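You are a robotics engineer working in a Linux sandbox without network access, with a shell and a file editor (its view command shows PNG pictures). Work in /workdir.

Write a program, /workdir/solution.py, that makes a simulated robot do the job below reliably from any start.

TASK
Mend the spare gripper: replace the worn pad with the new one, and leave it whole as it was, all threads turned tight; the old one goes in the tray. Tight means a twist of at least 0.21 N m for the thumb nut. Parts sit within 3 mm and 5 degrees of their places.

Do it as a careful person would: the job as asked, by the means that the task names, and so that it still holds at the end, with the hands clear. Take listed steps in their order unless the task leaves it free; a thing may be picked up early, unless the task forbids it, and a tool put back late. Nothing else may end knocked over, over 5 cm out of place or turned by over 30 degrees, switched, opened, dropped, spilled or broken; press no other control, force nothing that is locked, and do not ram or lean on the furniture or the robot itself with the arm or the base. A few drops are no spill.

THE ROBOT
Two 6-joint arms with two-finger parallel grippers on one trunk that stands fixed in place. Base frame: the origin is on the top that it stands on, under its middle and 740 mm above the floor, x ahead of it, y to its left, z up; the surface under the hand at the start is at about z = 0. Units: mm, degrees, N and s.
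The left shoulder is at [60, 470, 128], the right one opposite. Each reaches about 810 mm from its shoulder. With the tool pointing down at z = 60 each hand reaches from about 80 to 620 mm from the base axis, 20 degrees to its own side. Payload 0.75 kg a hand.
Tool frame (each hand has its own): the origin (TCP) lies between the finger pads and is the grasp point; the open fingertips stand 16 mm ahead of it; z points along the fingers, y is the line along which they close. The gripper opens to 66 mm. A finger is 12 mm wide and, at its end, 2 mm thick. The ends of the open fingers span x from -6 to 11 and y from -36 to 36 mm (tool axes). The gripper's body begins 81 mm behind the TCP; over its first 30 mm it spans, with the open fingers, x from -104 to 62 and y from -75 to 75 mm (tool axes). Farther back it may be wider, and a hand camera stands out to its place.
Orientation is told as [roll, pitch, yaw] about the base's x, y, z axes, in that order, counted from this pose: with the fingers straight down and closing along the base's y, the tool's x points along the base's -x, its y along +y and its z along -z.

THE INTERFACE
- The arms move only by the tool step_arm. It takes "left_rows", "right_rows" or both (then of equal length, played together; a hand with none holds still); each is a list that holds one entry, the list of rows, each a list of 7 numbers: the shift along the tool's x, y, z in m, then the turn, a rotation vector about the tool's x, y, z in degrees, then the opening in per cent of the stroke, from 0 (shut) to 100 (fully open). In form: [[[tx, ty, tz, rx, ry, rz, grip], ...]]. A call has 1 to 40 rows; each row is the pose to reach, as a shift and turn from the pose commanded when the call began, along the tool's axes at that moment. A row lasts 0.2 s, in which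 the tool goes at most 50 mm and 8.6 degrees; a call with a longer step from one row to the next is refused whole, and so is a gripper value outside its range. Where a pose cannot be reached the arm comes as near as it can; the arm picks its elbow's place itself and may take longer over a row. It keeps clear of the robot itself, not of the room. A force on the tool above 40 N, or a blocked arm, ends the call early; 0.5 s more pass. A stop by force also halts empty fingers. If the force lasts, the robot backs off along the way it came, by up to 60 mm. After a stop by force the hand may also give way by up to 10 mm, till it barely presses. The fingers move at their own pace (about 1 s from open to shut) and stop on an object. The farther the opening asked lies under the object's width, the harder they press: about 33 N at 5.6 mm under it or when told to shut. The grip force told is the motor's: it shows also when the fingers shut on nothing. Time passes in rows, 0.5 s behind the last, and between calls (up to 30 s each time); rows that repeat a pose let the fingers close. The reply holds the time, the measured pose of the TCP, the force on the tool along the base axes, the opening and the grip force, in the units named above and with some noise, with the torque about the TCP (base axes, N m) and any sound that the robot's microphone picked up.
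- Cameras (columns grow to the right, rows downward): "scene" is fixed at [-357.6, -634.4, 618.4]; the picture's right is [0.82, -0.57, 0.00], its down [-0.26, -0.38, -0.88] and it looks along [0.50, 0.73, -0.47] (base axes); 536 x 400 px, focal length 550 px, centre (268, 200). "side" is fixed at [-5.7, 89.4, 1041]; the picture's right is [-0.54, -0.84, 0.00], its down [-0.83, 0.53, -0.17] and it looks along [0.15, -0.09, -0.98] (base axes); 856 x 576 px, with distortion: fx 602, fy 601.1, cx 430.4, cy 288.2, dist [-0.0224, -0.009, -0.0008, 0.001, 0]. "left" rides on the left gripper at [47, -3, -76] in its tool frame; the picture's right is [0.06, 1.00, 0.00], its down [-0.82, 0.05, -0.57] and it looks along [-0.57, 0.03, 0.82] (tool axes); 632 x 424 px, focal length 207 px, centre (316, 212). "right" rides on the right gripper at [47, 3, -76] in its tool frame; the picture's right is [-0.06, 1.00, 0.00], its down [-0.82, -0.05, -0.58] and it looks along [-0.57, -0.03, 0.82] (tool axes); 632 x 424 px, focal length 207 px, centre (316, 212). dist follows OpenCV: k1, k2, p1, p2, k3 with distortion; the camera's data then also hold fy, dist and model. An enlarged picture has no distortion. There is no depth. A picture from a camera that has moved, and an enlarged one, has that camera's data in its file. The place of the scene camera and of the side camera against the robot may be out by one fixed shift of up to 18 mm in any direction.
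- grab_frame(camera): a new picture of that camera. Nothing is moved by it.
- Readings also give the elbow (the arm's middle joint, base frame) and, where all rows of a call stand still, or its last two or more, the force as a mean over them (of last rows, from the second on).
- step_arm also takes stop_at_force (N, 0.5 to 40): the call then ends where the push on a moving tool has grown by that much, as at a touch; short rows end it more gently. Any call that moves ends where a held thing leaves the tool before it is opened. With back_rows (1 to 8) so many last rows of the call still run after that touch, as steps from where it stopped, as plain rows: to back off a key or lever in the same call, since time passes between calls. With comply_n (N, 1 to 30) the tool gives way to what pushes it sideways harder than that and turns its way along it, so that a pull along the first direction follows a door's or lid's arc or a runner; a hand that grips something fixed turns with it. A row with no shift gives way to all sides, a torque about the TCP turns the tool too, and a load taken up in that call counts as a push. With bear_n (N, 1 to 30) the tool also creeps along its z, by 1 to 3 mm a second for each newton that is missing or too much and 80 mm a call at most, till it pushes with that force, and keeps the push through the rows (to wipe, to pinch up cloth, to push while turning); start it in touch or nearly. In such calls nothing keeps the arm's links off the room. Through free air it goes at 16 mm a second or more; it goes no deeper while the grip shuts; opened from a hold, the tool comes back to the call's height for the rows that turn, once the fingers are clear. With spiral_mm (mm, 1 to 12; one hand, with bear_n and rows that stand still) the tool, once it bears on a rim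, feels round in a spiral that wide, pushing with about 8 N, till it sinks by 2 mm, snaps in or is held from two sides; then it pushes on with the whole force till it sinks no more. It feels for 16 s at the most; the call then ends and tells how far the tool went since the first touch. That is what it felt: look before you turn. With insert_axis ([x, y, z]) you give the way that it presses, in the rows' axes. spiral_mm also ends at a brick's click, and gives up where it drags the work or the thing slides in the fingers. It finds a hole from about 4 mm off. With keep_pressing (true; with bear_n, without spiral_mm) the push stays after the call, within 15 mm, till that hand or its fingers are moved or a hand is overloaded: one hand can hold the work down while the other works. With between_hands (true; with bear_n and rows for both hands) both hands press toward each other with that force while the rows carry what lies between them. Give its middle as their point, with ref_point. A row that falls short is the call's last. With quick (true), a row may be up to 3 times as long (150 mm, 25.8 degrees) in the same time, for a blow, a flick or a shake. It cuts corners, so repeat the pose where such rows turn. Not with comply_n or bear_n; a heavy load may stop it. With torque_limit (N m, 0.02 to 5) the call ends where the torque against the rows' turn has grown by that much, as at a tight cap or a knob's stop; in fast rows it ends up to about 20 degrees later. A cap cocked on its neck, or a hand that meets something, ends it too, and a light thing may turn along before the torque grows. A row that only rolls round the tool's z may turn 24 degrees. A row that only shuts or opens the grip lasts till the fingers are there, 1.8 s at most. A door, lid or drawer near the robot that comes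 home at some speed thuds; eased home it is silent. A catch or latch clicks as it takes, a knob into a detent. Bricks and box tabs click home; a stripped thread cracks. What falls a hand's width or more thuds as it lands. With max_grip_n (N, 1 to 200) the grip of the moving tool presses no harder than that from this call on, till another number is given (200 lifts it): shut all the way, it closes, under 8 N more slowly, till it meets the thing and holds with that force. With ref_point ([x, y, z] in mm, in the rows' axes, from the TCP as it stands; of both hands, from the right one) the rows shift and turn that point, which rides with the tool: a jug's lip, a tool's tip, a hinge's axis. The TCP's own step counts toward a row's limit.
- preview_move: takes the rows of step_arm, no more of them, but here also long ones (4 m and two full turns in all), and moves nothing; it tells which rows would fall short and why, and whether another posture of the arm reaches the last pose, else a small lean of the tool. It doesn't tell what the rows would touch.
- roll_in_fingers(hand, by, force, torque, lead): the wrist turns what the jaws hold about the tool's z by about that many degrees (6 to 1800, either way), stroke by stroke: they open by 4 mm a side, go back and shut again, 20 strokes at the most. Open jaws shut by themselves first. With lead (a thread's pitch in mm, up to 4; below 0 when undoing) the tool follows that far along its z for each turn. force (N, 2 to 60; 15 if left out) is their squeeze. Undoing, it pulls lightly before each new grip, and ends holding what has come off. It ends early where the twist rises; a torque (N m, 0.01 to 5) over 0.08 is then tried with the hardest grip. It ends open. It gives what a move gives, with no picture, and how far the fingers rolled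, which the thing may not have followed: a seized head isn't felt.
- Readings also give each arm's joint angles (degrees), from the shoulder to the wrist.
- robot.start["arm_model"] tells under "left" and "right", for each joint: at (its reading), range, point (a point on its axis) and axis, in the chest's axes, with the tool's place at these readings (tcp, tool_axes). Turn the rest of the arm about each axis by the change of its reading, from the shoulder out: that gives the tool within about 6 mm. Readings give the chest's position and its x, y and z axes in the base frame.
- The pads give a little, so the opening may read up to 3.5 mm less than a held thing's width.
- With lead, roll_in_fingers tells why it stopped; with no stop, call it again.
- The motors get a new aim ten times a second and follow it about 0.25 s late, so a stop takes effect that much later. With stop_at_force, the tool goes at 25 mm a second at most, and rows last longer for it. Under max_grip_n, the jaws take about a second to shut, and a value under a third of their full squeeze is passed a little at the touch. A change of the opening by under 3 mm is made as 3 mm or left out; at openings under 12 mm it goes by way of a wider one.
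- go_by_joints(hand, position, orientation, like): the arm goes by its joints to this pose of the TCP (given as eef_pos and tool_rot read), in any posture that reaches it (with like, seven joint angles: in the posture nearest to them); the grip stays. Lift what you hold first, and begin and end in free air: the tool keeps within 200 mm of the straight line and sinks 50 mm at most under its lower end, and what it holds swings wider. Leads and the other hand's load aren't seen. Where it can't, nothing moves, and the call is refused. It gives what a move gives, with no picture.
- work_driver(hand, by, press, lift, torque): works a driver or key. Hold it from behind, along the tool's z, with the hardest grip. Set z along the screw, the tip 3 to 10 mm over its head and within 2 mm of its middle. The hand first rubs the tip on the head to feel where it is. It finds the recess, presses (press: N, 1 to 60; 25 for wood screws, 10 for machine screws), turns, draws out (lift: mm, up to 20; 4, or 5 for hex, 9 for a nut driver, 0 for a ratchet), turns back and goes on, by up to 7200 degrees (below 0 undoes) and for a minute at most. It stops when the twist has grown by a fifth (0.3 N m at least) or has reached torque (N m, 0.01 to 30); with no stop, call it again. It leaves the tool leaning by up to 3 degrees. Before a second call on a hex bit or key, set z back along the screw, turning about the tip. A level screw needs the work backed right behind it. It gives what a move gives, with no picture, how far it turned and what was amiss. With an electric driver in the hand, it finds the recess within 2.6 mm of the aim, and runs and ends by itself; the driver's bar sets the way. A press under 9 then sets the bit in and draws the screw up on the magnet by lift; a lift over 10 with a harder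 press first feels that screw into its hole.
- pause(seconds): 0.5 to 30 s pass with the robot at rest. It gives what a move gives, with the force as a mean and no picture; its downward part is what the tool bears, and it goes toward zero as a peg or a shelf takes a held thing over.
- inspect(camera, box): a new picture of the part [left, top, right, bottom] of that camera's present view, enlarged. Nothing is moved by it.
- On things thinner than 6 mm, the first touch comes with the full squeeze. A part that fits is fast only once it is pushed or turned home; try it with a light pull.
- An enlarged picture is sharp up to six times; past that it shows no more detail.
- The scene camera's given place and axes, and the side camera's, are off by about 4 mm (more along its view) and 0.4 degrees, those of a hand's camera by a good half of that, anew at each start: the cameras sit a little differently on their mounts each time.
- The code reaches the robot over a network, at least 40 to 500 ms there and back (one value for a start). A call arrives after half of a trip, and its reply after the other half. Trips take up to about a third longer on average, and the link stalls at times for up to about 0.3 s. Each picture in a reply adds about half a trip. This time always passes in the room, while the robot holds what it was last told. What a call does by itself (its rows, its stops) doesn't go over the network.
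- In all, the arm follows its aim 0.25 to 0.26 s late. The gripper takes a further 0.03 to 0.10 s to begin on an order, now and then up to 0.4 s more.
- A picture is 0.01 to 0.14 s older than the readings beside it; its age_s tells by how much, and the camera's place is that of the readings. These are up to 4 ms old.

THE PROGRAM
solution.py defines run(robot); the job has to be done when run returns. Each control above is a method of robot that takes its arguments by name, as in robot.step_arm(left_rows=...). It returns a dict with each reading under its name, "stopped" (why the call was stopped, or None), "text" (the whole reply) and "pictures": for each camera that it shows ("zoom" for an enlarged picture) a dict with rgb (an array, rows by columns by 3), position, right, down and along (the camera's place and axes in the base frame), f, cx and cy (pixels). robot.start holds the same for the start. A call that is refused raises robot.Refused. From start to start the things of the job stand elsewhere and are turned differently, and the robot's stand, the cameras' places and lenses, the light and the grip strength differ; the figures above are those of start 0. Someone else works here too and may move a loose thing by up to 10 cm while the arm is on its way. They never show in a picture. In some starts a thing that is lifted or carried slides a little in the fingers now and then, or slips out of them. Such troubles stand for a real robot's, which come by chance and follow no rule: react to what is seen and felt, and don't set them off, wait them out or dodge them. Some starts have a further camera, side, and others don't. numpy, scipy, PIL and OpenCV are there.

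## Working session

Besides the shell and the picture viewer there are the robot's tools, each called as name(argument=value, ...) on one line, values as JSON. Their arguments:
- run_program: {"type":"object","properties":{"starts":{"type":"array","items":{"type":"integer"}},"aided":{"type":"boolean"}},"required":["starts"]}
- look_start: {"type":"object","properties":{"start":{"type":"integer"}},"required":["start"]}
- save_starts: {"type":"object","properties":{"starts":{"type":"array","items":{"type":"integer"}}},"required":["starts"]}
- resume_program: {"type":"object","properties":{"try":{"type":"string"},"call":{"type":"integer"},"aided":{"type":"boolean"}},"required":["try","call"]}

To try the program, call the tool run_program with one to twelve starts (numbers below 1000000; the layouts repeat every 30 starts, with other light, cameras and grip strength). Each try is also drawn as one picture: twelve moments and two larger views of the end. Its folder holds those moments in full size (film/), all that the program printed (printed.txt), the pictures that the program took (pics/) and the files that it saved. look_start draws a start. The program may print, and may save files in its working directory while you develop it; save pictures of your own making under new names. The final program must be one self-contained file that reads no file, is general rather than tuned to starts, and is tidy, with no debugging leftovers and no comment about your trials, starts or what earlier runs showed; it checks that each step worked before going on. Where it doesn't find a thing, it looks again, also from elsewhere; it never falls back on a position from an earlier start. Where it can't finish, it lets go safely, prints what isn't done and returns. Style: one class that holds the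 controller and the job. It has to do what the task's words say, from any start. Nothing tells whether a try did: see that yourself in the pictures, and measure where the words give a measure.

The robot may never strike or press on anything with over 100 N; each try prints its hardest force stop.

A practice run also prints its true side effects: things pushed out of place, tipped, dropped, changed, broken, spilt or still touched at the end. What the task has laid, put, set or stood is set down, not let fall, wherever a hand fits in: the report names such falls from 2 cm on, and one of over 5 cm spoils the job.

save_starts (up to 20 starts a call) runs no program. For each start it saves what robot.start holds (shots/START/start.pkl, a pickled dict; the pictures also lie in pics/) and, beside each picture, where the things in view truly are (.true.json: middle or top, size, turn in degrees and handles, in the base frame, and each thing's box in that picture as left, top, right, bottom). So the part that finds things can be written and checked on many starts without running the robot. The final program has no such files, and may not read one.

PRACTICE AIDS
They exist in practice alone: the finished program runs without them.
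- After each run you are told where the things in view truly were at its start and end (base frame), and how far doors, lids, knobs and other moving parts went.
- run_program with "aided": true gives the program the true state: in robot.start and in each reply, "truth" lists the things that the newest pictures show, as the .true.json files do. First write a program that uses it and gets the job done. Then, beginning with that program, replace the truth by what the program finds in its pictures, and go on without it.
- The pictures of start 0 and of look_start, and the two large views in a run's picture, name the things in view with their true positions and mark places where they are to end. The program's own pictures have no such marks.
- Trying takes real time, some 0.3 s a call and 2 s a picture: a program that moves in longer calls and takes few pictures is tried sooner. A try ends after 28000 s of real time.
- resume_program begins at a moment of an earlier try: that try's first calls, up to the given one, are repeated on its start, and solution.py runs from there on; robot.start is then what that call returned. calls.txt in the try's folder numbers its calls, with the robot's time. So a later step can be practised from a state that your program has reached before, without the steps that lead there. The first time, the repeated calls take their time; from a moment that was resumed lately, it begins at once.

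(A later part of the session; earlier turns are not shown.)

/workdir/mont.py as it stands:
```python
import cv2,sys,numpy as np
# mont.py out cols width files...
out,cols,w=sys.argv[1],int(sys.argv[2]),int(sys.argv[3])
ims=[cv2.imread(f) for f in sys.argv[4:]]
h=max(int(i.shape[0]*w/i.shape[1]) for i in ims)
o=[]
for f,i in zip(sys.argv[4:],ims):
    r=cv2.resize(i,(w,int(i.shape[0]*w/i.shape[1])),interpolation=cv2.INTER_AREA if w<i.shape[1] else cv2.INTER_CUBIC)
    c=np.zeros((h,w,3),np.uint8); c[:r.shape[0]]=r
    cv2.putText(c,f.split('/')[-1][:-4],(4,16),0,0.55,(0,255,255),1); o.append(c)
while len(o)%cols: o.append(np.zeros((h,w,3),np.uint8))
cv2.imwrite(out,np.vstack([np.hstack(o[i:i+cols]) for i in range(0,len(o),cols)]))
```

```bash
cd /workdir && cat src/e_plan.py
```

```text
    # ------------------------------------------------------------ planning

    def shoulder(self, hand):
        return apply(self.chest, self.model[hand]["point"][1])

    def nearest(self, place):
        return min(HANDS, key=lambda hand: np.linalg.norm(place - self.shoulder(hand)))

    def outward(self, hand, T):
        """The level direction from the shoulder to a pose."""
        way = (T[:3, 3] - self.shoulder(hand)) * (1, 1, 0)
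        return way / np.linalg.norm(way)

    def posture(self, hand, goal):
        """The true joint angles for a pose, if it leaves some joint range to spare and the arm clear of the trunk."""
        wrist = goal @ pose((0, 0, -200))
        if clearance(np.linspace(self.shoulder(hand), wrist[:3, 3], 30) * (1, 1, 0) + (0, 0, 300), ROBOT[2:3]) < 55:
            return None
        way = self.outward(hand, wrist)
        angles = np.array([np.degrees(np.arctan2(way[1], way[0])) * self.model[hand]["axis"][0][2], 10, 90, 0, 80, 0])
        T, J = self.forward(hand, angles)
        angles[5] = (yaw_of(goal) - yaw_of(T)) * np.sign(J[5, 5])
        angles = self.solve(hand, goal, angles)
        if angles is None:
            return None
        angles[5] = (angles[5] + 180) % 360 - 180
        return angles if angles[2] > 20 and angles[4] > 15 and self.in_range(hand, angles, 4.0) else None

    def reaches(self, hand, goal):
        return self.posture(hand, goal) is not None

    def swing(self, hand, angles, goal, pace):
        """True joint angles to a pose with every joint turning evenly, at most pace mm apart; or None."""
        end = self.posture(hand, goal)
        if end is None:
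            return None
        speeds = np.array([self.forward(hand, q)[1] @ (end - angles) for q in np.linspace(angles, end, 9)])
        count = int(1.5 * (np.linalg.norm(speeds.reshape(-1, 2, 3), axis=2) / (pace, 7.5)).max()) + 1
        return angles + np.outer(eased(count), end - angles)

    def aloft(self, hand, T, height):
        """The pose straight above T at a height, leaning outward as far as the arm's reach asks; or None."""
        T = at_height(T, max(height, T[2, 3]))
        axis = np.cross(self.outward(hand, T), (0, 0, 1))
        poses = (twist(np.r_[0, 0, 0, axis * lean], apply(T, TIP)) @ T for lean in range(0, 41, 5))
        return next((T for T in poses if self.reaches(hand, T)), None)

    def bulk(self, hand):
        """Points on the hand and on what it holds, in the tool frame."""
        points = hand_points(max(self.now[hand + "_opening"], self.opening[hand]))
        if hand in self.held:
            name, in_hand = self.held[hand]
            points = np.vstack([points, *(s["samples"][::8] for s in moved(PARTS[name]["shape"], in_hand))])
        return points

    def over(self, hand, place, yaw, height):
        """The pose that looks down on a place from a height, if the hand has room there; or None."""
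        T = self.aloft(hand, downward(place * (1, 1, 0), yaw), height)
        return T if T is not None and clearance(apply(T, self.bulk(hand)), self.obstacles()) > 20 else None

    def viewpoints(self, hand, place):
        """Tool poses that give the hand's camera a clear sight of a place, best first."""
        found, around, shifts = [], place + 22 * np.vstack([np.eye(3)[:2], -np.eye(3)[:2]]), range(-120, 121, 30)
        for turn, x, y in itertools.product((0, 180, 90, -90), shifts, shifts):
            T = self.over(hand, place + (x, y, 0), yaw_of(self.tool(hand)) + turn, max(place[2] + 95, 160))
            if T is not None:
                view = dict(self.lens[hand], pose=T @ self.mount[hand])
                pixels, depths = project(view, around), apply(inv(view["pose"]), around)[:, 2]
                inside = (pixels > 25).all() and (pixels < np.subtract(view["rgb"].shape[1::-1], 25)).all()
                hidden = cast(view, pixels, moved(finger_shape(STROKE), T) + self.obstacles())[0] < depths - 25
                if inside and hidden.sum() < 3:
                    away = np.linalg.norm((view["pose"][:3, 3] - place)[:2])
                    found.append((-abs(away - 55) - 40 * hidden.sum() - 30 * (turn != 0), T))
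        return [T for _, T in ranked(found)]

    def route(self, hand, goal):
        """Send the other hand out of the way, and plan a path to a pose that keeps clear of everything known."""
        other = HANDS[hand == "left"]
        if goal is not OUTLOOKS[hand][0] and np.linalg.norm(gap(OUTLOOKS[other][0], self.tool(other))[:3]) > 60:
            self.go_home(other)
        angles, here = self.angles(hand) + self.zero[hand], self.tool(hand)
        points, solids = self.bulk(hand), [LOW_THINGS] + (ROBOT if self.rig is None else self.obstacles())
        margins = [min(15, *(clearance(apply(T, points), [s]) - 3 for T in (here, goal))) for s in solids]
        routes = [[(self.path, goal)]]
        for height, detour, across in itertools.product((130, 190, 230, 290, 340), (0, 1), (self.path, self.swing)):
            front = pose((210, (here[1, 3] + goal[1, 3]) / 2, height), goal[:3, :3])
            stops = [(self.path, here)] + [(across, front)] * detour + [(across, goal)]
            routes.append([(way, self.aloft(hand, T, height)) for way, T in stops] + [(self.path, goal)])
        for route in routes:
            path = [angles]
            for way, stop in route:
                leg = None if stop is None else way(hand, path[-1], stop, 25 if hand in self.held else 40)
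                if leg is None:
                    break
                swept = np.vstack([apply(self.forward(hand, q)[0], points) for q in (*leg, *(leg[1:] + leg[:-1]) / 2)])
                if any(clearance(swept, [s]) < margin for s, margin in zip(solids, margins)):
                    break
                path += list(leg[1:]) if np.abs(leg[-1] - leg[0]).max() > 0.05 else []
            else:
        return None

    def travel(self, hand, goal):
        path = self.route(hand, goal)
        if path is None:
            raise Trouble(f"the {hand} hand has no clear way to {goal[:3, 3].round()}")
        if len(path) > 1:
            self.run_free(hand, path)

    def room(self, hand, name, T, hold, least, solids, spare=16):
        """How many mm more than least the open hand keeps from solids as it comes to grip a part at T; or 0."""
        goal, opening = T @ hold, finger_gap(name, hold) + spare
        if np.linalg.norm(goal[:3, 3] - self.shoulder(hand)) > 780 or not clears_table(goal, opening):
            return 0
        if self.in_vain(hand, goal):
            return 0
        points = hand_points(opening)
        room = clearance(apply(goal, np.vstack([points, points - (0, 0, STANDOFF)])), solids) - least
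        return room if room > 0 and all(self.reaches(hand, raised(goal, z)) for z in (0, 40)) else 0

    @contextmanager
    def attempt(self, hand, goal):
        """Remember a tool pose if the enclosed moves to it fail, so that another one is chosen next time."""
        try:
            yield
        except Trouble:
            self.vain.append((hand, goal))
            raise

    def in_vain(self, hand, goal):
        return any(hand == other and np.linalg.norm(gap(goal, T)) < 20 for other, T in self.vain)

    def widest(self, name, goal, *openings):
        """The first of some openings that leaves the hand at a pose clear of all but a part; else the last."""
        solids = self.obstacles(name)
        return next((wide for wide in openings if clearance(apply(goal, hand_points(wide)), solids) > 2), openings[-1])

    def holds(self, name, T):
        """The grasps of a part at T that have the fingers level with each other, as (awkwardness, grasp)."""
        spin = np.degrees(np.arctan2(T[2, 1], T[2, 0])) if name == "nut" and abs(T[2, 2]) < 0.98 else 0
        found = []
        for yaw, tilt in itertools.product(PARTS[name]["yaws"], range(-180, 180, 15)):
            hold = grasp(name, yaw + spin, tilt)
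            goal, lean = T @ hold, 180 - tilt_of(T @ hold)
            if abs(goal[2, 1]) < 0.3 and lean < 53:
                points = hand_points(finger_gap(name, hold) + 16)
                lowest = apply(goal, points[points[:, 2] > 0])[:, 2].min()
                hold = inv(T) @ raised(goal, np.clip(3 - lowest, 0, 4))
                if clearance(apply(hold, points), PARTS[name]["shape"]) > 1.5:
                    found.append((0.2 * lean + 0.2 * (40 - finger_gap(name, hold)) + 0.5 * (yaw != 90), hold))
        return sorted(found, key=lambda entry: entry[0])

    def grips(self, name, T, least, spare=16):
        """The ways to pick up a part at T, best first, as (hand, grasp)."""
        found, solids = [], self.obstacles(name)
        for hand, (awkward, hold) in itertools.product(HANDS, self.holds(name, T)):
            room = self.room(hand, name, T, hold, least, solids, spare)
            if room:
                away, awkward = self.off_stand(hand, T @ hold), awkward + self.stretch(hand, name, hold) / 2
                found.append((min(room, 10) - awkward + 3 * (away < 25) - away / 500, hand, hold))
        return [(hand, hold) for _, hand, hold in ranked(found)]

    def stretch(self, hand, name, hold):
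        """By how many degrees the elbow is too straight for fine work when a grasp has a part above its seat."""
        angles = self.posture(hand, raised(self.rig @ pose(PARTS[name]["seat"]) @ hold, 30))
        return 0 if angles is None or name == "worn pad" else max(42 - angles[2], 0)

    def off_stand(self, hand, goal):
        """How far, in mm and degrees together, the hand is from where it looks before it goes to a pose."""
        return np.linalg.norm(gap(goal @ pose((0, 0, -STANDOFF)), self.tool(hand)))

    def suits(self, hand, name, hold):
        """Whether a part can be put where it belongs with this hand and grasp."""
        if name == "worn pad":
            return "tray" not in self.loose or self.tray_place(hand, hold) is not None
        if name == "nut":
            off_axis = np.hypot(*apply(inv(hold), PARTS[name]["grip"])[:2])
            return hand == self.main and tilt_of(hold) > 175 and off_axis < 2.8
        seat = self.rig @ pose(PARTS[name]["seat"])
        return self.room(hand, name, seat, hold, 0.5, self.obstacles(name)) > 0

    def tray_place(self, hand, hold):
        """The worn pad's pose in the middle of the tray, with the fingers opening along its length; or None."""
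        tray, solids = self.loose["tray"], self.obstacles("worn pad")
        for rest in sorted(PAD["rests"], key=lambda rest: (pose(turn=rest) @ hold)[2, 2]):
            for yaw in (90, -90, 0, 180):
                yaw += yaw_of(tray) - yaw_of(pose(turn=rest) @ hold)
                T = resting("worn pad", rest, tray[:3, 3] + (0, 0, 4), yaw)
                if self.room(hand, "worn pad", T, hold, 4, solids):
                    return T
        return None

    def spots(self, name, radius):
        """Places on the table that were seen to be bare all round."""
        disc = cv2.getStructuringElement(cv2.MORPH_ELLIPSE, (2 * (radius // 10) + 1,) * 2)
        bare = cv2.erode(self.free.reshape(GROUND_SHAPE).astype(np.uint8), disc, borderValue=0).ravel() > 0
        solids = self.obstacles(name)
        return [p for p in GROUND[bare & (GROUND[:, 0] % 20 == 0) & (GROUND[:, 1] % 20 == 0)]
                if clearance(p[None] + (0, 0, 5), solids) > radius]

    def stances(self, name, hold):
        """The ways in which a grasp can set a part on the table, as (cost, rest it comes to, turn when let go)."""
        found, spins = [], np.array([90, -90]) - yaw_of(hold) if name == "nut" else [0]
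        for rest, off, spin in itertools.product(PARTS[name]["rests"], (0, 10, -10, 20, -20), spins):
            rest = pose(turn=rest) @ level((0, 0, 0), spin)
            turn = rest @ pose(turn=off * hold[:3, 1])
            goal = resting(name, turn[:3, :3], (0, 0, 2)) @ hold
            if abs(goal[2, 1]) < 0.2 and clears_table(goal, finger_gap(name, hold) + 16):
                found.append((round(tilt_of(rest)) + abs(off), rest[:3, :3], turn[:3, :3]))
        return sorted(found, key=lambda stance: stance[0])

    def worker(self, name):
        """The hand that is nearest to where a part belongs."""
        return self.nearest(self.loose["tray"][:3, 3]) if name == "worn pad" and "tray" in self.loose else self.main

    def onward(self, name, rest):
        """A few grasps that can take a part from a rest to its place, or at least to a more upright rest."""
        holds = (hold for _, hold in self.holds(name, resting(name, rest)) if self.suits(self.worker(name), name, hold)
                 or any(cost < tilt_of(rest) - 15 for cost, *_ in self.stances(name, hold)))
        return list(itertools.islice(holds, 6))

    def placing(self, hand, name, hold, rest, turn):
        """Where a grasp can set a part down in a stance so that the work can go on from there; or None."""
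        solids, wish, wanted = self.obstacles(name), apply(self.rig, (-110, -90, 0)), self.onward(name, rest)
        for radius, least in ((50, 25), (40, 12), (30, 5)):
            spots = [p for p in self.spots(name, radius) if np.linalg.norm(p - self.shoulder(hand)) < 660]
            for spot in sorted(spots, key=lambda p: np.linalg.norm(p - wish))[:60]:
                for yaw in np.array([90, 0, -90, 180, 45, -45, 135, -135]) - yaw_of(turn @ hold[:3, :3]):
                    T, later = resting(name, turn, spot, yaw), resting(name, rest, spot, yaw)
                    if self.room(hand, name, raised(T, 2), hold, least, solids) and (not wanted or any(
                            self.room(self.worker(name), name, later, other, least, solids) for other in wanted)):
                        return T
        return None

    def dragging(self, name, T):
        """How shut fingers on top of a part can draw it into the open, as (hand, their pose on it, its new pose)."""
        solids, shape, top = self.obstacles(name), moved(PARTS[name]["shape"], T), middle_of(name, T)
        roof = shape[0]["planes"][shape[0]["planes"][:, 2] > 0.01]
        top[2] = (-(roof[:, :2] @ top[:2] + roof[:, 3]) / roof[:, 2]).min()
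        points, shifts = points_on(shape), [apply(level((0, 0, 0), yaw), (length, 0, 0))
                                            for yaw in range(0, 360, 15) for length in (35, 70)]
        least = min(clearance(points, solids), 4) - 2
        shifts = [shift for shift in shifts if top[0] + shift[0] > 0
                  and clearance(np.vstack([points + t * shift for t in (0.15, 0.4, 0.7, 1)]), solids) > least]
        if name == "keeper" and abs(T[2, 2]) < 0.5:     # drawn across, a keeper on its edge tips onto its face
            shifts = [shift for shift in shifts if abs(shift @ T[:3, 2]) > 0.85 * np.linalg.norm(shift)] or shifts
        goals = ranked((-abs(lean) - self.off_stand(hand, goal) / 10, hand, goal) for hand in HANDS
                       for lean in (0, 15, -15, 30, -30, 45) for yaw in range(0, 360, 30)
                       for goal in [level(top, yaw) @ pose(turn=(0, 180 + lean, 0)) @ pose(-TIP)])
        for shift in sorted(shifts, key=lambda shift: -clearance(top[None] + shift, solids)):
            for _, hand, goal in goals:
                stops = (goal @ pose((0, 0, -STANDOFF)), goal, pose(shift / 2) @ goal, pose(shift) @ goal)
                if all(clears_table(at, 0) and clearance(apply(at, hand_points(0)), solids) > 4
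                       and self.reaches(hand, at) for at in stops) and not self.in_vain(hand, goal):
                    return hand, inv(T) @ goal, pose(shift) @ T
        return None

    def next_move(self, name):
        """How to go on with a loose part: whether to grip or drag it, the hand, its pose on the part, and where to.

        A part that is gripped has no such place if the grasp suits the place where it belongs.
        """
        T = self.loose[name]
        for least, spare in ((4, 16), (1.5, 8), (-3, 8)):
            drag = self.dragging(name, T) if least < 0 else None
            if drag is not None:
                return False, *drag
            grips = self.grips(name, T, least, spare)
            for hand, hold in grips:
                if self.suits(hand, name, hold):
                    return True, hand, hold, None
            options = [(*stance, hand, hold) for hand, hold in grips for stance in self.stances(name, hold)]
            for _, rest, turn, hand, hold in sorted(options, key=lambda option: option[0])[:12]:
                place = self.placing(hand, name, hold, rest, turn)
                if place is not None:
                    return True, hand, hold, place
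        del self.loose[name]
        self.vain = []
        raise Trouble(f"the {name} lies where neither hand can take it")
```

```bash
cd /workdir && cat src/d_see.py; cat /tmp/mont.py
```

```text
    # ------------------------------------------------------------ looking

    def hand_view(self, hand, picture):
        """A hand camera's picture as a view, with the camera at its true pose."""
        fingers = finger_shape(self.now[hand + "_opening"])
        return self.posed(dict(picture, hand=hand, angles=self.angles(hand), fingers=fingers))

    def posed(self, view):
        tool = self.forward(view["hand"], view["angles"] + self.zero[view["hand"]])[0]
        return dict(view, tool=tool, pose=tool @ self.mount[view["hand"]], mask=moved(view["fingers"], tool))

    def look(self, hand):
        return self.hand_view(hand, self.call("grab_frame", camera=hand)["pictures"][hand])

    def zoom(self, hand, solids, margin=10.0):
        """An enlarged view of solids, with a margin in mm around them."""
        view = dict(self.lens[hand], pose=self.tool(hand) @ self.mount[hand])
        corners = np.vstack([s["corners"] for s in solids])
        pixels, size = project(view, corners), np.array(view["rgb"].shape[1::-1])
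        depth = max(apply(inv(view["pose"]), corners)[:, 2].mean(), 50)
        half = size / 2 * np.clip(((np.ptp(pixels, axis=0) + 2 * margin * view["f"] / depth) / size).max(), 1 / 6, 1)
        middle = np.clip((pixels.min(axis=0) + pixels.max(axis=0)) / 2, half, size - half)
        frame = [int(round(edge)) for edge in (*(middle - half), *(middle + half))]
        return self.hand_view(hand, self.call("inspect", camera=hand, box=frame)["pictures"]["zoom"])

    def gauge_camera(self, hand):
        """Find where the camera really sits on the hand, from the open fingertips."""
        tips = fingertip_shape(self.now[hand + "_opening"])
        view = dict(self.zoom(hand, moved(tips, self.tool(hand))), mask=[])
        guesses = [pose(depth * view["pose"][:3, 2]) @ view["tool"] for depth in (0, -4, 4, -8, 8)]
        tool, share = max((fit([view], tips, guess, TABLE, np.repeat([3, 0.35], 3), TIP, 7) for guess in guesses),
                          key=lambda fitted: fitted[1])
        if share > 0.85:
            self.mount[hand] = inv(tool) @ view["pose"]
            self.gauged.add(hand)

    def gauge_joints(self, view, rig):
        """Find by how much the joints' readings are off, from this and all earlier sightings of the spare gripper."""
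        def unpack(x):
            return dict(zip(HANDS, x[:12].reshape(2, 6))), level((*x[12:14], 0), x[14])

        def misses(x):
            zero, frame = unpack(x)
            seen = [gap(self.forward(hand, angles + zero[hand])[0] @ T @ pose(JAW_MIDDLE), frame @ pose(JAW_MIDDLE))
                    / np.repeat([1, 0.25], 3) / (0.3 + np.linalg.norm(apply(T, JAW_MIDDLE)) / 150)
                    for hand, angles, T in self.sightings]
            return np.concatenate([*seen, x[:6] / ZERO_SPREAD, x[6:12] / ZERO_SPREAD])

        self.sightings.append((view["hand"], view["angles"], inv(view["tool"]) @ rig))
        first = np.r_[self.zero["left"], self.zero["right"], rig[:2, 3], yaw_of(rig)]
        self.zero, self.rig = unpack(least_squares(misses, first, loss="soft_l1", f_scale=2.0).x)

    def find_rig(self, view):
        """The spare gripper's pose in a wide view, told by its two brass nuts and its one orange pad; or None."""
        nuts = [place for place, _ in patches(view, colour_mask(view, "brass"), TABLE, 112, *PARTS["nut"]["area"])]
        orange, best = colour_mask(view, "orange"), (0.6, None)
        for worn, sound in itertools.permutations(nuts, 2):
            way = sound - worn
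            yaw = np.degrees(np.arctan2(-way[0], way[1]))
            guess = level((*(worn + sound)[:2] / 2, 0), yaw) @ pose((0, -SPAN / 2, 0))
            pads = [silhouette(view, moved(seated(["new pad"]), T)) for T in (guess, guess @ OTHER_JAW)]
            worn_share, sound_share = ((orange & pad).sum() / max(pad.sum(), 1) for pad in pads)
            if abs(np.linalg.norm(way) - SPAN) < 35 and sound_share > worn_share + 0.2:
                rig, share = fit([view], rig_shape(self.on_rig), guess, TABLE, np.repeat([15, 3], 3),
                                 (0, SPAN / 2, 110), 12)
                best = max(best, (share, rig), key=lambda found: found[0])
        return best[1]

    def sight_rig(self, hand, doubt=1.0):
        """The spare gripper's pose as this hand sees it now, with the wide and the close view that show it."""
        shape, others = rig_shape(self.on_rig), TABLE + self.leaflet + self.loose_shapes()
        for doubt in (doubt, 4.0):
            views = [self.with_load(self.look(hand))]
            rig, share = fit(views, shape, self.rig, others, doubt * np.repeat([4, 1], 3), JAW_MIDDLE, 6 * doubt)
            if share > 0.6:
                views.append(self.with_load(self.zoom(hand, moved(JAW + seated(("nut", "new pad")), rig), 15)))
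                rig, share = fit(views, shape, rig, others, np.repeat([2, 0.7], 3), JAW_MIDDLE, 2)
                if share > 0.6:
                    self.review(views[0])
                    return rig, views
        raise Trouble("the spare gripper is not to be seen")

    def with_load(self, view):
        """The view with what the hand holds counted as standing in front of the lens."""
        if view["hand"] not in self.held:
            return view
        name, in_hand = self.held[view["hand"]]
        return dict(view, mask=view["mask"] + moved(PARTS[name]["shape"], view["tool"] @ in_hand))

    def traces(self, view, name, share=1.0):
        """Where at least a share of a thing may show in a wide view, by its colour, as (place, patch)."""
        part, known = PARTS[name], self.obstacles(name)
        colours = ("brown", "orange", "brass") if name == "worn pad" else (part["colour"],)
        alike = [s for s in known if s["paint"] in map(PAINT.get, colours)]
        taken = cv2.dilate(silhouette(view, alike + view["mask"]).astype(np.uint8), np.ones((5, 5), np.uint8)) > 0
        ground = TABLE + [s for s in known if s["paint"] != PAINT["unknown"] and name != "tray"]
        found = patches(view, colour_mask(view, part["colour"]) & ~taken, ground, part["middle"][2],
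                        share * part["area"][0], part["area"][1])
        return [(place, patch) for place, patch in found
                if clearance(np.linspace(view["pose"][:3, 3], place, 30), ROBOT + self.leaflet) > 0]

    def find(self, view, name):
        """The likeliest rough poses of a thing that rests on the table, from a wide view, best first."""
        found, rig = [], moved(rig_shape(self.on_rig), self.rig)
        for (_, patch), rest in itertools.product(self.traces(view, name), PARTS[name]["rests"]):
            turns = [resting(name, rest, yaw=yaw) for yaw in range(0, 360, 15)]
            matches = ranked(match_patch(view, name, patch, turns, self.obstacles(name)))
            opposite = [m for m in matches if "pad" in name and np.linalg.norm(gap(m[1], matches[0][1])[3:]) > 100]
            found += [(score - 0.04 * any(rest), T) for score, T in matches[:1] + opposite[:1]
                      if clearance(middle_of(name, T)[None] * (1, 1, 0) + (0, 0, 5), rig) > 4]
        return [T for score, T in ranked(found) if score > 0.6][:6]

    def refine(self, views, name, guess, lean):
        """Fit a loose thing to close views; returns how well it shows there (0 to 1), and its pose."""
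        stand, doubt = level(middle_of(name, guess)), PARTS[name].get("doubt", 1)
        T, share = fit(views, moved(PARTS[name]["shape"], inv(stand) @ guess), stand, TABLE + self.obstacles(name),
                       (6 * doubt, 6 * doubt, 4, lean, lean, 10), (0, 0, 0), 7 * doubt, slack=1.0 * (len(views) > 1))
        T = right_way(views, name, T @ inv(stand) @ guess)
        return share * np.mean([self.covers(view, name, T) for view in views]), T

    def sight(self, hand, name):
        """See from where the hand is how a loose thing lies now; tells whether it was found."""
        wide, known, shape = self.with_load(self.look(hand)), self.loose.pop(name), PARTS[name]["shape"]
        guesses = [(T, 0.3, 1.0) for T in self.find(wide, name)]
        if name == "tray":
            guesses.append((at_height(known, 0), 0.3, 1.0))
        elif self.showing(wide, name, known, PARTS[name]["colour"]) > 0.5:
            near = [g for g in guesses if np.linalg.norm(middle_of(name, g[0]) - middle_of(name, known)) < 40]
            guesses = [(known, 1.0, 1.1)] + near
        if guesses:
            view, found = self.with_load(self.zoom(hand, moved(shape, guesses[0][0]), 14)), []
            for guess, lean, trust in guesses:
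                score, T = self.refine([view], name, guess, lean)
                afloat = points_on(moved(shape, T))[:, 2].min() - points_on(moved(shape, guess))[:, 2].min()
                found.append((score * trust * np.exp(-(afloat / 7 / PARTS[name].get("doubt", 1)) ** 2), T))
            score, T = ranked(found)[0]
            if score > 0.45:
                self.loose[name] = T
        return name in self.loose

    def locate(self, hand, name, place):
        """Look from three sides how a part lies at a place, on whatever it may be; tells whether it is there."""
        eyes, seen = [], []
        for T in self.viewpoints(hand, place):
            eye = (T @ self.mount[hand])[:3, 3]
            if len(seen) < 3 and len(eyes) < len(seen) + 2 and all(
                    np.linalg.norm(eye - other) > 70 for other in eyes) and self.go_to(hand, T):
                eyes.append(eye)
                view = self.look(hand)
                near = [trace for trace in self.traces(view, name, 0.25) if np.linalg.norm(trace[0] - place) < 70]
                for spot, patch in near[:1]:
                    seen.append((view, patch, self.zoom(hand, [dict(corners=spot + [[-25], [25]])], 20)))
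        score, T = self.make_out(name, *zip(*seen)) if len(seen) > 1 else (0, None)
        if score > 0.4:
            self.loose[name] = T
        return name in self.loose

    def make_out(self, name, views, masks, close):
        """The pose of a part that wide views show as patches, fitted to close views, and how well it shows there."""
        found = [(0, T) for T in tumbled(name, crossing(views, map(centroid, masks)))]
        for view, patch in zip(views, masks):
            matches = match_patch(view, name, patch, [T for _, T in found], self.obstacles(name))
            found = ranked((a + b, T) for (a, _), (b, T) in zip(found, matches))[:len(found) // 3 + 30]
        guesses = [(T, 0.3, 1.0) for T in self.find(views[-1], name)]
        seat = self.rig @ pose(PARTS[name]["seat"])
        if np.linalg.norm(middle_of(name, seat) - middle_of(name, found[0][1])) < 25:
            guesses.append((raised(seat, THREAD * (name == "nut")), 0.3, 1.0))
        for _, T in found:
            if len(guesses) < 24 and all(np.linalg.norm(gap(T, other)[3:]) > 30
                                         for other, lean, _ in guesses if lean > 1):
                guesses.append((T, 10, 0.9))
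        fits, around = [], TABLE + self.obstacles(name)
        for guess, lean, trust in guesses:
            score, T = self.refine(close, name, self.refine(close, name, guess, lean)[1], lean)
            afloat = clearance(points_on(moved(PARTS[name]["shape"], T)), around)
            fits.append((score * trust * (0.7 + 0.3 * np.exp(-(afloat / 4) ** 2)), T))
            if len(fits) > 7 and ranked(fits)[0][0] > 0.75:
                break
        return ranked(fits)[0]

    def note(self, name, views):
        """Remember a thing's place on the table from the nearest view that shows it; tells whether one did."""
        found = [(-np.linalg.norm(view["pose"][:3, 3] - T[:3, 3]), T) for view in views
                 for T in self.find(view, name)[:1]]
        if found:
            self.loose[name] = ranked(found)[0][1]
        return bool(found)

    def showing(self, view, name, T, colour):
        """How much of a thing's silhouette at a pose has a colour (0 to 1); 0.5 if the view cannot tell."""
        hiding = view["mask"] + above(self.obstacles(name), middle_of(name, T)[2])
        shown = silhouette(view, moved(PARTS[name]["shape"], T)) & ~silhouette(view, hiding)
        return colour_mask(view, colour)[shown].mean() if shown.sum() > 200 else 0.5

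    def review(self, view):
        """Catch up with loose things that a wide view shows to have moved."""
        for name, T in list(self.loose.items()):
            if self.showing(view, name, T, "table") > 0.7:
                del self.loose[name]
                self.note(name, [view])

    def at_seat(self, view, rig, name):
        """Whether a view shows a part at its seat on the jaw."""
        part, seat = PARTS[name], rig @ pose(PARTS[name]["seat"])
        others = TABLE + moved(rig_shape([other for other in self.on_rig if other != name]), rig)
        T, share = fit([view], part["shape"], seat, others, (1, 1, 3, 1.5, 1.5, 1.5), (0, 0, 0), 3)
        return share > 0.55 and np.abs(gap(T, seat)).max() < 2.5

    def covers(self, view, name, T):
        """How well a part at a pose accounts for its colour in the picture (0 to 1)."""
        shown, known = silhouette(view, moved(PARTS[name]["shape"], T)), self.obstacles(name)
        coloured = colour_mask(view, PARTS[name]["colour"])
        near = cv2.dilate(shown.astype(np.uint8), np.ones((41, 41), np.uint8)) > 0
        alike = silhouette(view, [s for s in known if s["paint"] == PAINT[PARTS[name]["colour"]]])
        hidden = silhouette(view, view["mask"] + above(known, middle_of(name, T)[2]))
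        free = near & (shown | ~alike) & (coloured | ~hidden)
        return overlap(shown & free, coloured & free)

    def sight_held(self, hand):
        """Measure how the part sits in the fingers, where it may have slid down; tells whether that worked."""
        name, in_hand = self.held[hand]
        shape, pinched, best = PARTS[name]["shape"], np.abs(in_hand[1, :3]) > 0.7, (0.6, None)
        view = self.zoom(hand, moved(shape, self.tool(hand) @ in_hand), 13)
        spread = np.r_[np.where(pinched, 0.6, 3), np.where(pinched, 5, 1.5)]
        for doubt, slide in itertools.product((1, 3), (0, 4, 8, 12, 16, -4, -8)):
            T, share = fit([view], shape, raised(view["tool"] @ in_hand, -slide), TABLE + self.obstacles(),
                           spread * doubt, apply(inv(in_hand), TIP), 3 * doubt)
            best = max(best, (share, T), key=lambda fitted: fitted[0])
            if best[0] > (0.9 if doubt == 1 else 0.75):
                break
        self.sure = best[1] is not None
        if self.sure:
            self.held[hand] = name, inv(view["tool"]) @ right_way([view], name, best[1])
        return self.sure

    def find_leaflet(self, views):
        """The leaflet's board, from where its white meets the table."""
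        white = np.any([on_ground(view, colour_mask(view, "white"), GROUND) for view in views], axis=0)
        white &= (GROUND[:, 0] > self.rig[0, 3] + 55) & (GROUND[:, 0] < 620)
        white = white.reshape(GROUND_SHAPE).astype(np.uint8)
        white = cv2.morphologyEx(white, cv2.MORPH_OPEN, np.ones((2, 2), np.uint8))
        points, best = GROUND[white.ravel() > 0], (12, [])
        for yaw in range(-40, 41, 2) if len(points) else ():
            ahead, aside = apply(level((0, 0, 0), -yaw), points).T[:2]
            foot = np.sort(ahead)[min(3, len(ahead) - 1)]
            edge = aside[ahead < foot + 20]
            edge = max((edge[(edge >= end) & (edge < end + 430)] for end in edge), key=len)
            board = level((0, 0, 0), yaw) @ pose((foot - 8, (edge.min() + edge.max()) / 2, 0))
            best = max(best, (len(edge), moved(LEAFLET, board)), key=lambda found: found[0])
        return best[1]

    def loose_shapes(self, *but):
        return [s for name, T in self.loose.items() if name not in but
                for s in moved(TRAY_WALLS if name == "tray" else PARTS[name]["shape"], T)]

    def obstacles(self, *but):
        """All that stands on the table, except the named parts."""
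        on_rig = [name for name in self.on_rig if name not in but]
        return ROBOT + self.leaflet + moved(rig_shape(on_rig), self.rig) + self.loose_shapes(*but)
import cv2, numpy as np, sys, glob
d=sys.argv[1]; fs=[d+'/fit%03d.jpg'%int(k) for k in sys.argv[2:]] or sorted(glob.glob(d+'/fit*.jpg'))
ims=[cv2.resize(cv2.imread(f)[:, :632],(632,424)) for f in fs]
if len(ims)%2: ims.append(0*ims[0])
cv2.imwrite('/tmp/a.png',np.vstack([np.hstack(ims[i:i+2]) for i in range(0,len(ims),2)]))
```

```bash
cd /workdir && cat src/a_geom.py
```

```text
"""Mend the spare gripper: swap its worn pad for the new one.

Lengths are in mm and angles in degrees; a pose is a 4 x 4 matrix in the base frame.
The arms' readings are off by millimetres and degrees, so every part is located by fitting
its known shape to a hand camera's picture, and the hand moves relative to what it has seen.
"""
import itertools
from contextlib import contextmanager, suppress

import cv2
import numpy as np
from scipy.ndimage import gaussian_filter1d, map_coordinates
from scipy.optimize import least_squares
from scipy.spatial import ConvexHull
from scipy.spatial.transform import Rotation


# ---------------------------------------------------------------- poses

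def pose(position=(0, 0, 0), turn=(0, 0, 0)):
    """The pose at a position, turned by a rotation vector or matrix."""
    T = np.eye(4)
    T[:3, :3] = turn if np.ndim(turn) == 2 else cv2.Rodrigues(np.radians(np.asarray(turn, float)))[0]
    T[:3, 3] = position
    return T


def level(position, yaw=0.0):
    return pose(position, (0, 0, yaw))


def inv(T):
    return pose(-T[:3, :3].T @ T[:3, 3], T[:3, :3].T)


def apply(T, points):
    return np.asarray(points, float) @ T[:3, :3].T + T[:3, 3]


def rotvec(R):
    return Rotation.from_matrix(R[:3, :3]).as_rotvec(degrees=True)


def gap(A, B):
    """The shift and turn that lead from pose B to pose A."""
    return np.r_[A[:3, 3] - B[:3, 3], rotvec(A[:3, :3] @ B[:3, :3].T)]


def twist(v, centre):
    """The small motion v (shift, turn) about a centre."""
    return pose(centre + v[:3], v[3:]) @ pose(-centre)


def yaw_of(T):
    return np.degrees(np.arctan2(-T[0, 1], T[1, 1]))


def tilt_of(T):
    return np.degrees(np.arccos(np.clip(T[2, 2], -1, 1)))


def raised(T, height):
    return pose((0, 0, height)) @ T


def at_height(T, z):
    return raised(T, z - T[2, 3])


def eased(count):
    """Steps from 0 to 1 that begin and end gently."""
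    t = np.linspace(0, 1, count + 1)
    return t * t * (3 - 2 * t)


DOWN = pose(turn=(0, 180, 0))


def downward(position, yaw):
    """The tool pose with the fingers straight down."""
    return level(position, yaw) @ DOWN


# ---------------------------------------------------------------- shapes

PAINTS = {"blue": (19, 45, 80), "brass": (100, 72, 25), "orange": (165, 80, 20), "brown": (72, 54, 40),
          "red": (130, 30, 27), "table": (118, 103, 84), "steel": (120, 112, 106), "dark": (46, 42, 40),
          "black": (28, 25, 23), "finger": (30, 26, 22), "unknown": (0, 0, 0)}
PAINT = {name: i for i, name in enumerate(PAINTS)}
NO_POINTS = np.zeros((0, 3))


def hull(points, paint, edges=(), radius=0.0):
    """A convex solid. Its outline is looked for along edges, (start, end) pairs that are rounded by a radius."""
    points = np.asarray(points, float)
    samples, ways, radii = [NO_POINTS], [NO_POINTS], []
    for (a, b), r in zip(np.asarray(edges, float), np.broadcast_to(radius, len(edges))):
        length = np.linalg.norm(b - a)
        n = int(np.clip(length / 1.3, 1, 50))
        samples.append(a + np.outer((np.arange(n) + 0.5) / n, b - a))
        ways.append(np.tile((b - a) / length, (n, 1)))
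        radii += [r] * n
    return {"planes": np.unique(ConvexHull(points).equations.round(6), axis=0), "paint": PAINT[paint],
            "corners": points, "samples": np.vstack(samples), "ways": np.vstack(ways), "radii": np.array(radii)}


def box(xs, ys, zs, paint, radius=0.0, traced=True):
    """A box whose edges are rounded by a radius."""
    core = np.sort([xs, ys, zs], axis=1) + np.array([radius, -radius])
    corners = np.array([(x, y, z) for x in core[0] for y in core[1] for z in core[2]])
    edges = [(corners[i], corners[i | bit]) for i in range(8) for bit in (1, 2, 4) if not i & bit]
    if radius:
        outward = np.sign(corners - corners.mean(axis=0))[:, None] * np.vstack([np.eye(3), (1 - np.eye(3)) / 2 ** 0.5])
        corners = (corners[:, None] + radius * outward).reshape(-1, 3)
    return hull(corners, paint, edges if traced else (), radius)


def circle(count):
    angles = np.linspace(0, 2 * np.pi, count, endpoint=False)
    return np.c_[np.cos(angles), np.sin(angles), 0 * angles]


def cylinder(x, y, radius, zs, paint, traced=True):
    rims = [radius * circle(48 if radius > 6 else 16) + (x, y, z) for z in zs]
    edges = [(rim[i - 1], rim[i]) for rim in rims for i in range(len(rim))]
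    sides = [[(x + hair, y + hair, z) for z in zs] for hair in (-0.01, 0.01)]
    return hull(np.vstack(rims), paint, *([edges + sides, [0] * len(edges) + [radius] * 2] if traced else []))


def moved(solids, T):
    back = inv(T)
    return [dict(s, planes=s["planes"] @ back, corners=apply(T, s["corners"]), samples=apply(T, s["samples"]),
                 ways=s["ways"] @ T[:3, :3].T) for s in solids]


def points_on(solids):
    return np.vstack([points for s in solids for points in (s["corners"], s["samples"][::4])])


def above(solids, z):
    """The corners of what stands of upright solids above a height."""
    return [dict(corners=np.maximum(s["corners"], (-np.inf, -np.inf, z))) for s in solids
            if s["corners"][:, 2].max() > z]


def pad_shape(paint):
    """A pad with its T-shaped tenon towards -y."""
    return [box((-20, 20), (-10, 10), (0, 52), paint, 2.0), box((-7, 7), (-16, -10), (0, 24), paint),
            box((-13, 13), (-23, -16), (0, 24.5), paint, 0.5)]


# A part's origin is on its underside. "seat" is its place in the spare gripper's frame, whose origin is on the table
# under the stud of the worn jaw, with y towards the other jaw. "entry" above the seat, its "nose" meets the jaw.
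# It is gripped at "grip" with the tool at one of "yaws" and the fingertips "bite" beyond that (tool axes).
# "rests" are the turns in which it can lie on the table; "area" bounds its silhouette (mm^2).
# A large thing's rough place is "doubt" times less sure than that of a small one.
# Turned by "twin" about its middle it has the same outline, and only its "holes" (y, radius) tell the two apart.
PAD = {"size": (40, 20, 52), "middle": (0, -2, 25), "area": (450, 3800),
       "seat": (0, 50, 62), "entry": 26, "nose": (0, -19, 0), "grip": (0, 0, 37), "bite": (0, 0, 5),
       "yaws": (90, -90, 0, 180),
       "rests": [(0, 0, 0), (-90, 0, 0), (90, 0, 0), (115, 0, 0), (0, 90, 0), (0, -90, 0), (180, 0, 0)]}
PARTS = {
    "worn pad": dict(PAD, shape=pad_shape("brown"), colour="brown"),
    "new pad": dict(PAD, shape=pad_shape("orange"), colour="orange"),
    "keeper": {"shape": [box((-18, 18), (-26, 38), (0, 10), "blue")], "colour": "blue",
               "size": (36, 64, 10), "middle": (0, 6, 5), "area": (400, 3500),
               "seat": (0, 0, 88), "entry": 20, "nose": (0, 0, 0), "grip": (0, 6, 5), "bite": (0, 0, 1.5),
               "yaws": (90, -90), "rests": [(0, 0, 0)], "holes": [(0, 4.5), (-17, 3.5)], "twin": (0, 0, 180)},
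    "nut": {"shape": [cylinder(0, 0, 14.7, (6.6, 17.5), "brass"), cylinder(0, 0, 8.8, (0, 6.6), "brass")],
            "colour": "brass", "size": (30, 30, 17.5), "middle": (0, 0, 12), "area": (300, 1300),
            "seat": (0, 0, 98), "entry": 10, "nose": (0, 0, 0), "grip": (0, 0, 12), "bite": (2.8, 0, 4),
            "yaws": range(-180, 180, 30), "rests": [(0, 0, 0), (43, 0, 0), (90, 0, 0), (180, 0, 0)],
            "holes": [(0, 4.8)], "twin": (180, 0, 0)},
    "tray": {"shape": [box((-65, 65), (-55, 55), (0, 30), "red", 2.0)], "colour": "red",
             "middle": (0, 0, 15), "area": (4000, 24000), "rests": [(0, 0, 0)], "doubt": 3},
}
TRAY_WALLS = [box((-65, 65), (-55, 55), (0, 4), "red"),
              *(box(xs, ys, (0, 30), "red") for side in (-1, 1) for xs, ys in (
                  ((-65, 65), (side * 51, side * 55)), ((side * 61, side * 65), (-55, 55))))]
SPAN = 196
OTHER_JAW = level((0, SPAN, 0), 180)
JAW = [box((-20, 20), (-26, 26.3), (56, 88), "steel", 0.5),
       box((-17.5, 17.5), (26, 60), (56, 62), "steel", traced=False),
       *(box((side * inner, side * 20), ys, (62, 88), "steel") for side in (-1, 1)
         for inner, ys in ((13.3, (26.3, 35)), (7.3, (35, 40)))),
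       cylinder(0, 0, 3.9, (88, 108), "steel", False), cylinder(0, -17, 3, (88, 95), "steel", False)]
BODY = [box((-50, 50), (-52, SPAN + 52), (0, 9), "black"), box((-35.5, 35.5), (-30, SPAN + 30), (9, 56), "dark", 3.0),
        box((22, 33.5), (-28, SPAN + 28), (56, 58), "steel"), box((-22, -33.5), (-28, SPAN + 28), (56, 58), "steel")]
TABLE = [box((-1500, 1500), (-1500, 1500), (-20, 0), "table", traced=False)]
LOW_THINGS = box((-1500, 1500), (-1500, 1500), (-20, 45), "unknown", traced=False)
ROBOT = ([cylinder(0, 0, 52, (0, 65), "steel", False), cylinder(0, 0, 38, (0, 130), "unknown", False),
          cylinder(-5, 0, 28, (0, 400), "unknown", False)]
         + [cylinder(60, y, r, (0, z), "unknown", False) for y in (-470, 470) for r, z in ((112, 30), (80, 170))])
LEAFLET = [hull([(x, y, z) for y in (-212, 212) for x, z in ((0, 0), (134, 266), (195, 0))], "unknown")]

PITCH, THREAD = 1.25, 8.0         # the nut's rise for a turn, and in all
JAW_MIDDLE = np.array([0, 30, 90.0])
GROUND_SHAPE = (70, 121)
GROUND = np.array([(x, y, 0.0) for x in range(-40, 660, 10) for y in range(-600, 610, 10)])

STROKE = 66.0
TIP = np.array([3.1, 0, 16])      # the middle of the fingertips' edge in the tool frame


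def seated(names):
    return [s for name in names for s in moved(PARTS[name]["shape"], pose(PARTS[name]["seat"]))]


def rig_shape(names):
    """The spare gripper with the named parts on its worn jaw."""
    return BODY + JAW + seated(names) + moved(JAW + seated(("nut", "keeper", "new pad")), OTHER_JAW)


def resting(name, turn, spot=(0, 0, 0), yaw=0.0):
    """The pose of a part that lies on a spot in one of its rests."""
    part, T = PARTS[name], level((0, 0, 0), yaw) @ pose(turn=turn)
    lowest = min(apply(T, s["corners"])[:, 2].min() for s in part["shape"])
    return pose(np.subtract(spot, (*apply(T, part["middle"])[:2], lowest))) @ T


def tumbled(name, place):
    """Poses of a part with its middle at a place, turned every way that looks different."""
    tilts = np.arange(0, 91 if name == "keeper" else 181, 22.5)
    spins = [1 if name == "nut" else max(round(16 * np.sin(np.radians(tilt))), 1) for tilt in tilts]
    return [level(place, yaw) @ pose(turn=(0, tilt, 0)) @ level((0, 0, 0), 360 * k / count)
            @ pose(np.negative(PARTS[name]["middle"]))
            for tilt, count in zip(tilts, spins) for k in range(count)
            for yaw in np.arange(0, 1 if name == "nut" and tilt % 180 == 0 else 360, 22.5)]


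def middle_of(name, T):
    return apply(T, PARTS[name]["middle"])


def grasp(name, yaw=90, tilt=0):
    """A tool pose for gripping a part, in the part's frame."""
    return level(PARTS[name]["grip"], yaw) @ pose(turn=(0, 180 + tilt, 0)) @ pose(PARTS[name]["bite"] - TIP)


def finger_gap(name, hold):
    """How wide a part is between the fingers in a grasp."""
    return PARTS[name]["size"][np.abs(hold[:3, 1]).argmax()]


def finger_shape(opening):
    """What the fingers hide from their camera, in the tool frame."""
    blade = [(10, -0.5, 17), (-3, -0.5, 17), (10, 2.8, 17), (-3, 2.8, 17), (21, 3.5, -25), (21, 22, -25),
             (-33, 7, -54), (-33, 35, -54), (20, 7, -54), (20, 35, -54)]
    knuckle = [(x, y, z) for x in (-27, 30) for y in (7.5, 34) for z in (-47, -70)]
    return [hull((np.array(points) + (0, opening / 2, 0)) * (1, side, 1), "finger")
            for side in (-1, 1) for points in (blade, knuckle)]


def fingertip_shape(opening):
    """The exact ends of the fingers, in the tool frame."""
    corners = np.array([(8.3, 0, 16), (-1.75, 0, 16.1), (8.3, 1.62, 16), (-1.75, 1.62, 16.1),
                        (11.3, 9.2, 0), (-7.2, 1.5, 0), (11.3, 1.5, 0), (-7.2, 9.2, 0)]) + (0, opening / 2, 0)
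    return [hull(tip, "finger", tip[[[0, 1], [2, 4], [1, 5]]]) for tip in (corners, corners * (1, -1, 1))]


def hand_points(opening):
    """Points on the side of the gripper that faces the work, in the tool frame."""
    def grid(xs, ys, z):
        return [(x, y, z) for x in np.linspace(*xs, 9) for y in np.linspace(*ys, 7)]
    finger = [(x, side * (opening / 2 + y), z) for side in (-1, 1) for z, xs, ys in (
        (16, (-2, 8.5), (0, 2)), (8, (-5, 10), (1, 6)), (0, (-8, 12), (2, 9)), (-16, (-15, 17), (4, 16)),
        (-32, (-22, 21), (6, 23)), (-50, (-30, 28), (8, 32))) for x in xs for y in ys]
    return np.array(finger + grid((-45, 40), (-76, 76), -78) + grid((-105, -45), (-36, 36), -80)
                    + grid((40, 68), (-24, 24), -66), float)


def clears_table(goal, opening):
    """Whether the hand points down at a pose, and keeps off the table."""
    points = hand_points(opening)
    return goal[2, 2] < -0.6 and (apply(goal, points)[:, 2] > np.where(points[:, 2] < -20, 12, 1.5)).all()


def clearance(points, solids):
    """A lower bound of the distance between points and solids; below zero where they overlap."""
    return min((points @ s["planes"][:, :3].T + s["planes"][:, 3]).max(axis=1).min() for s in solids)
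```

```bash
cd /workdir && python /tmp/mont.py runs/037_start61 53 54 59 60 66 67
```

```text
(no output)
```

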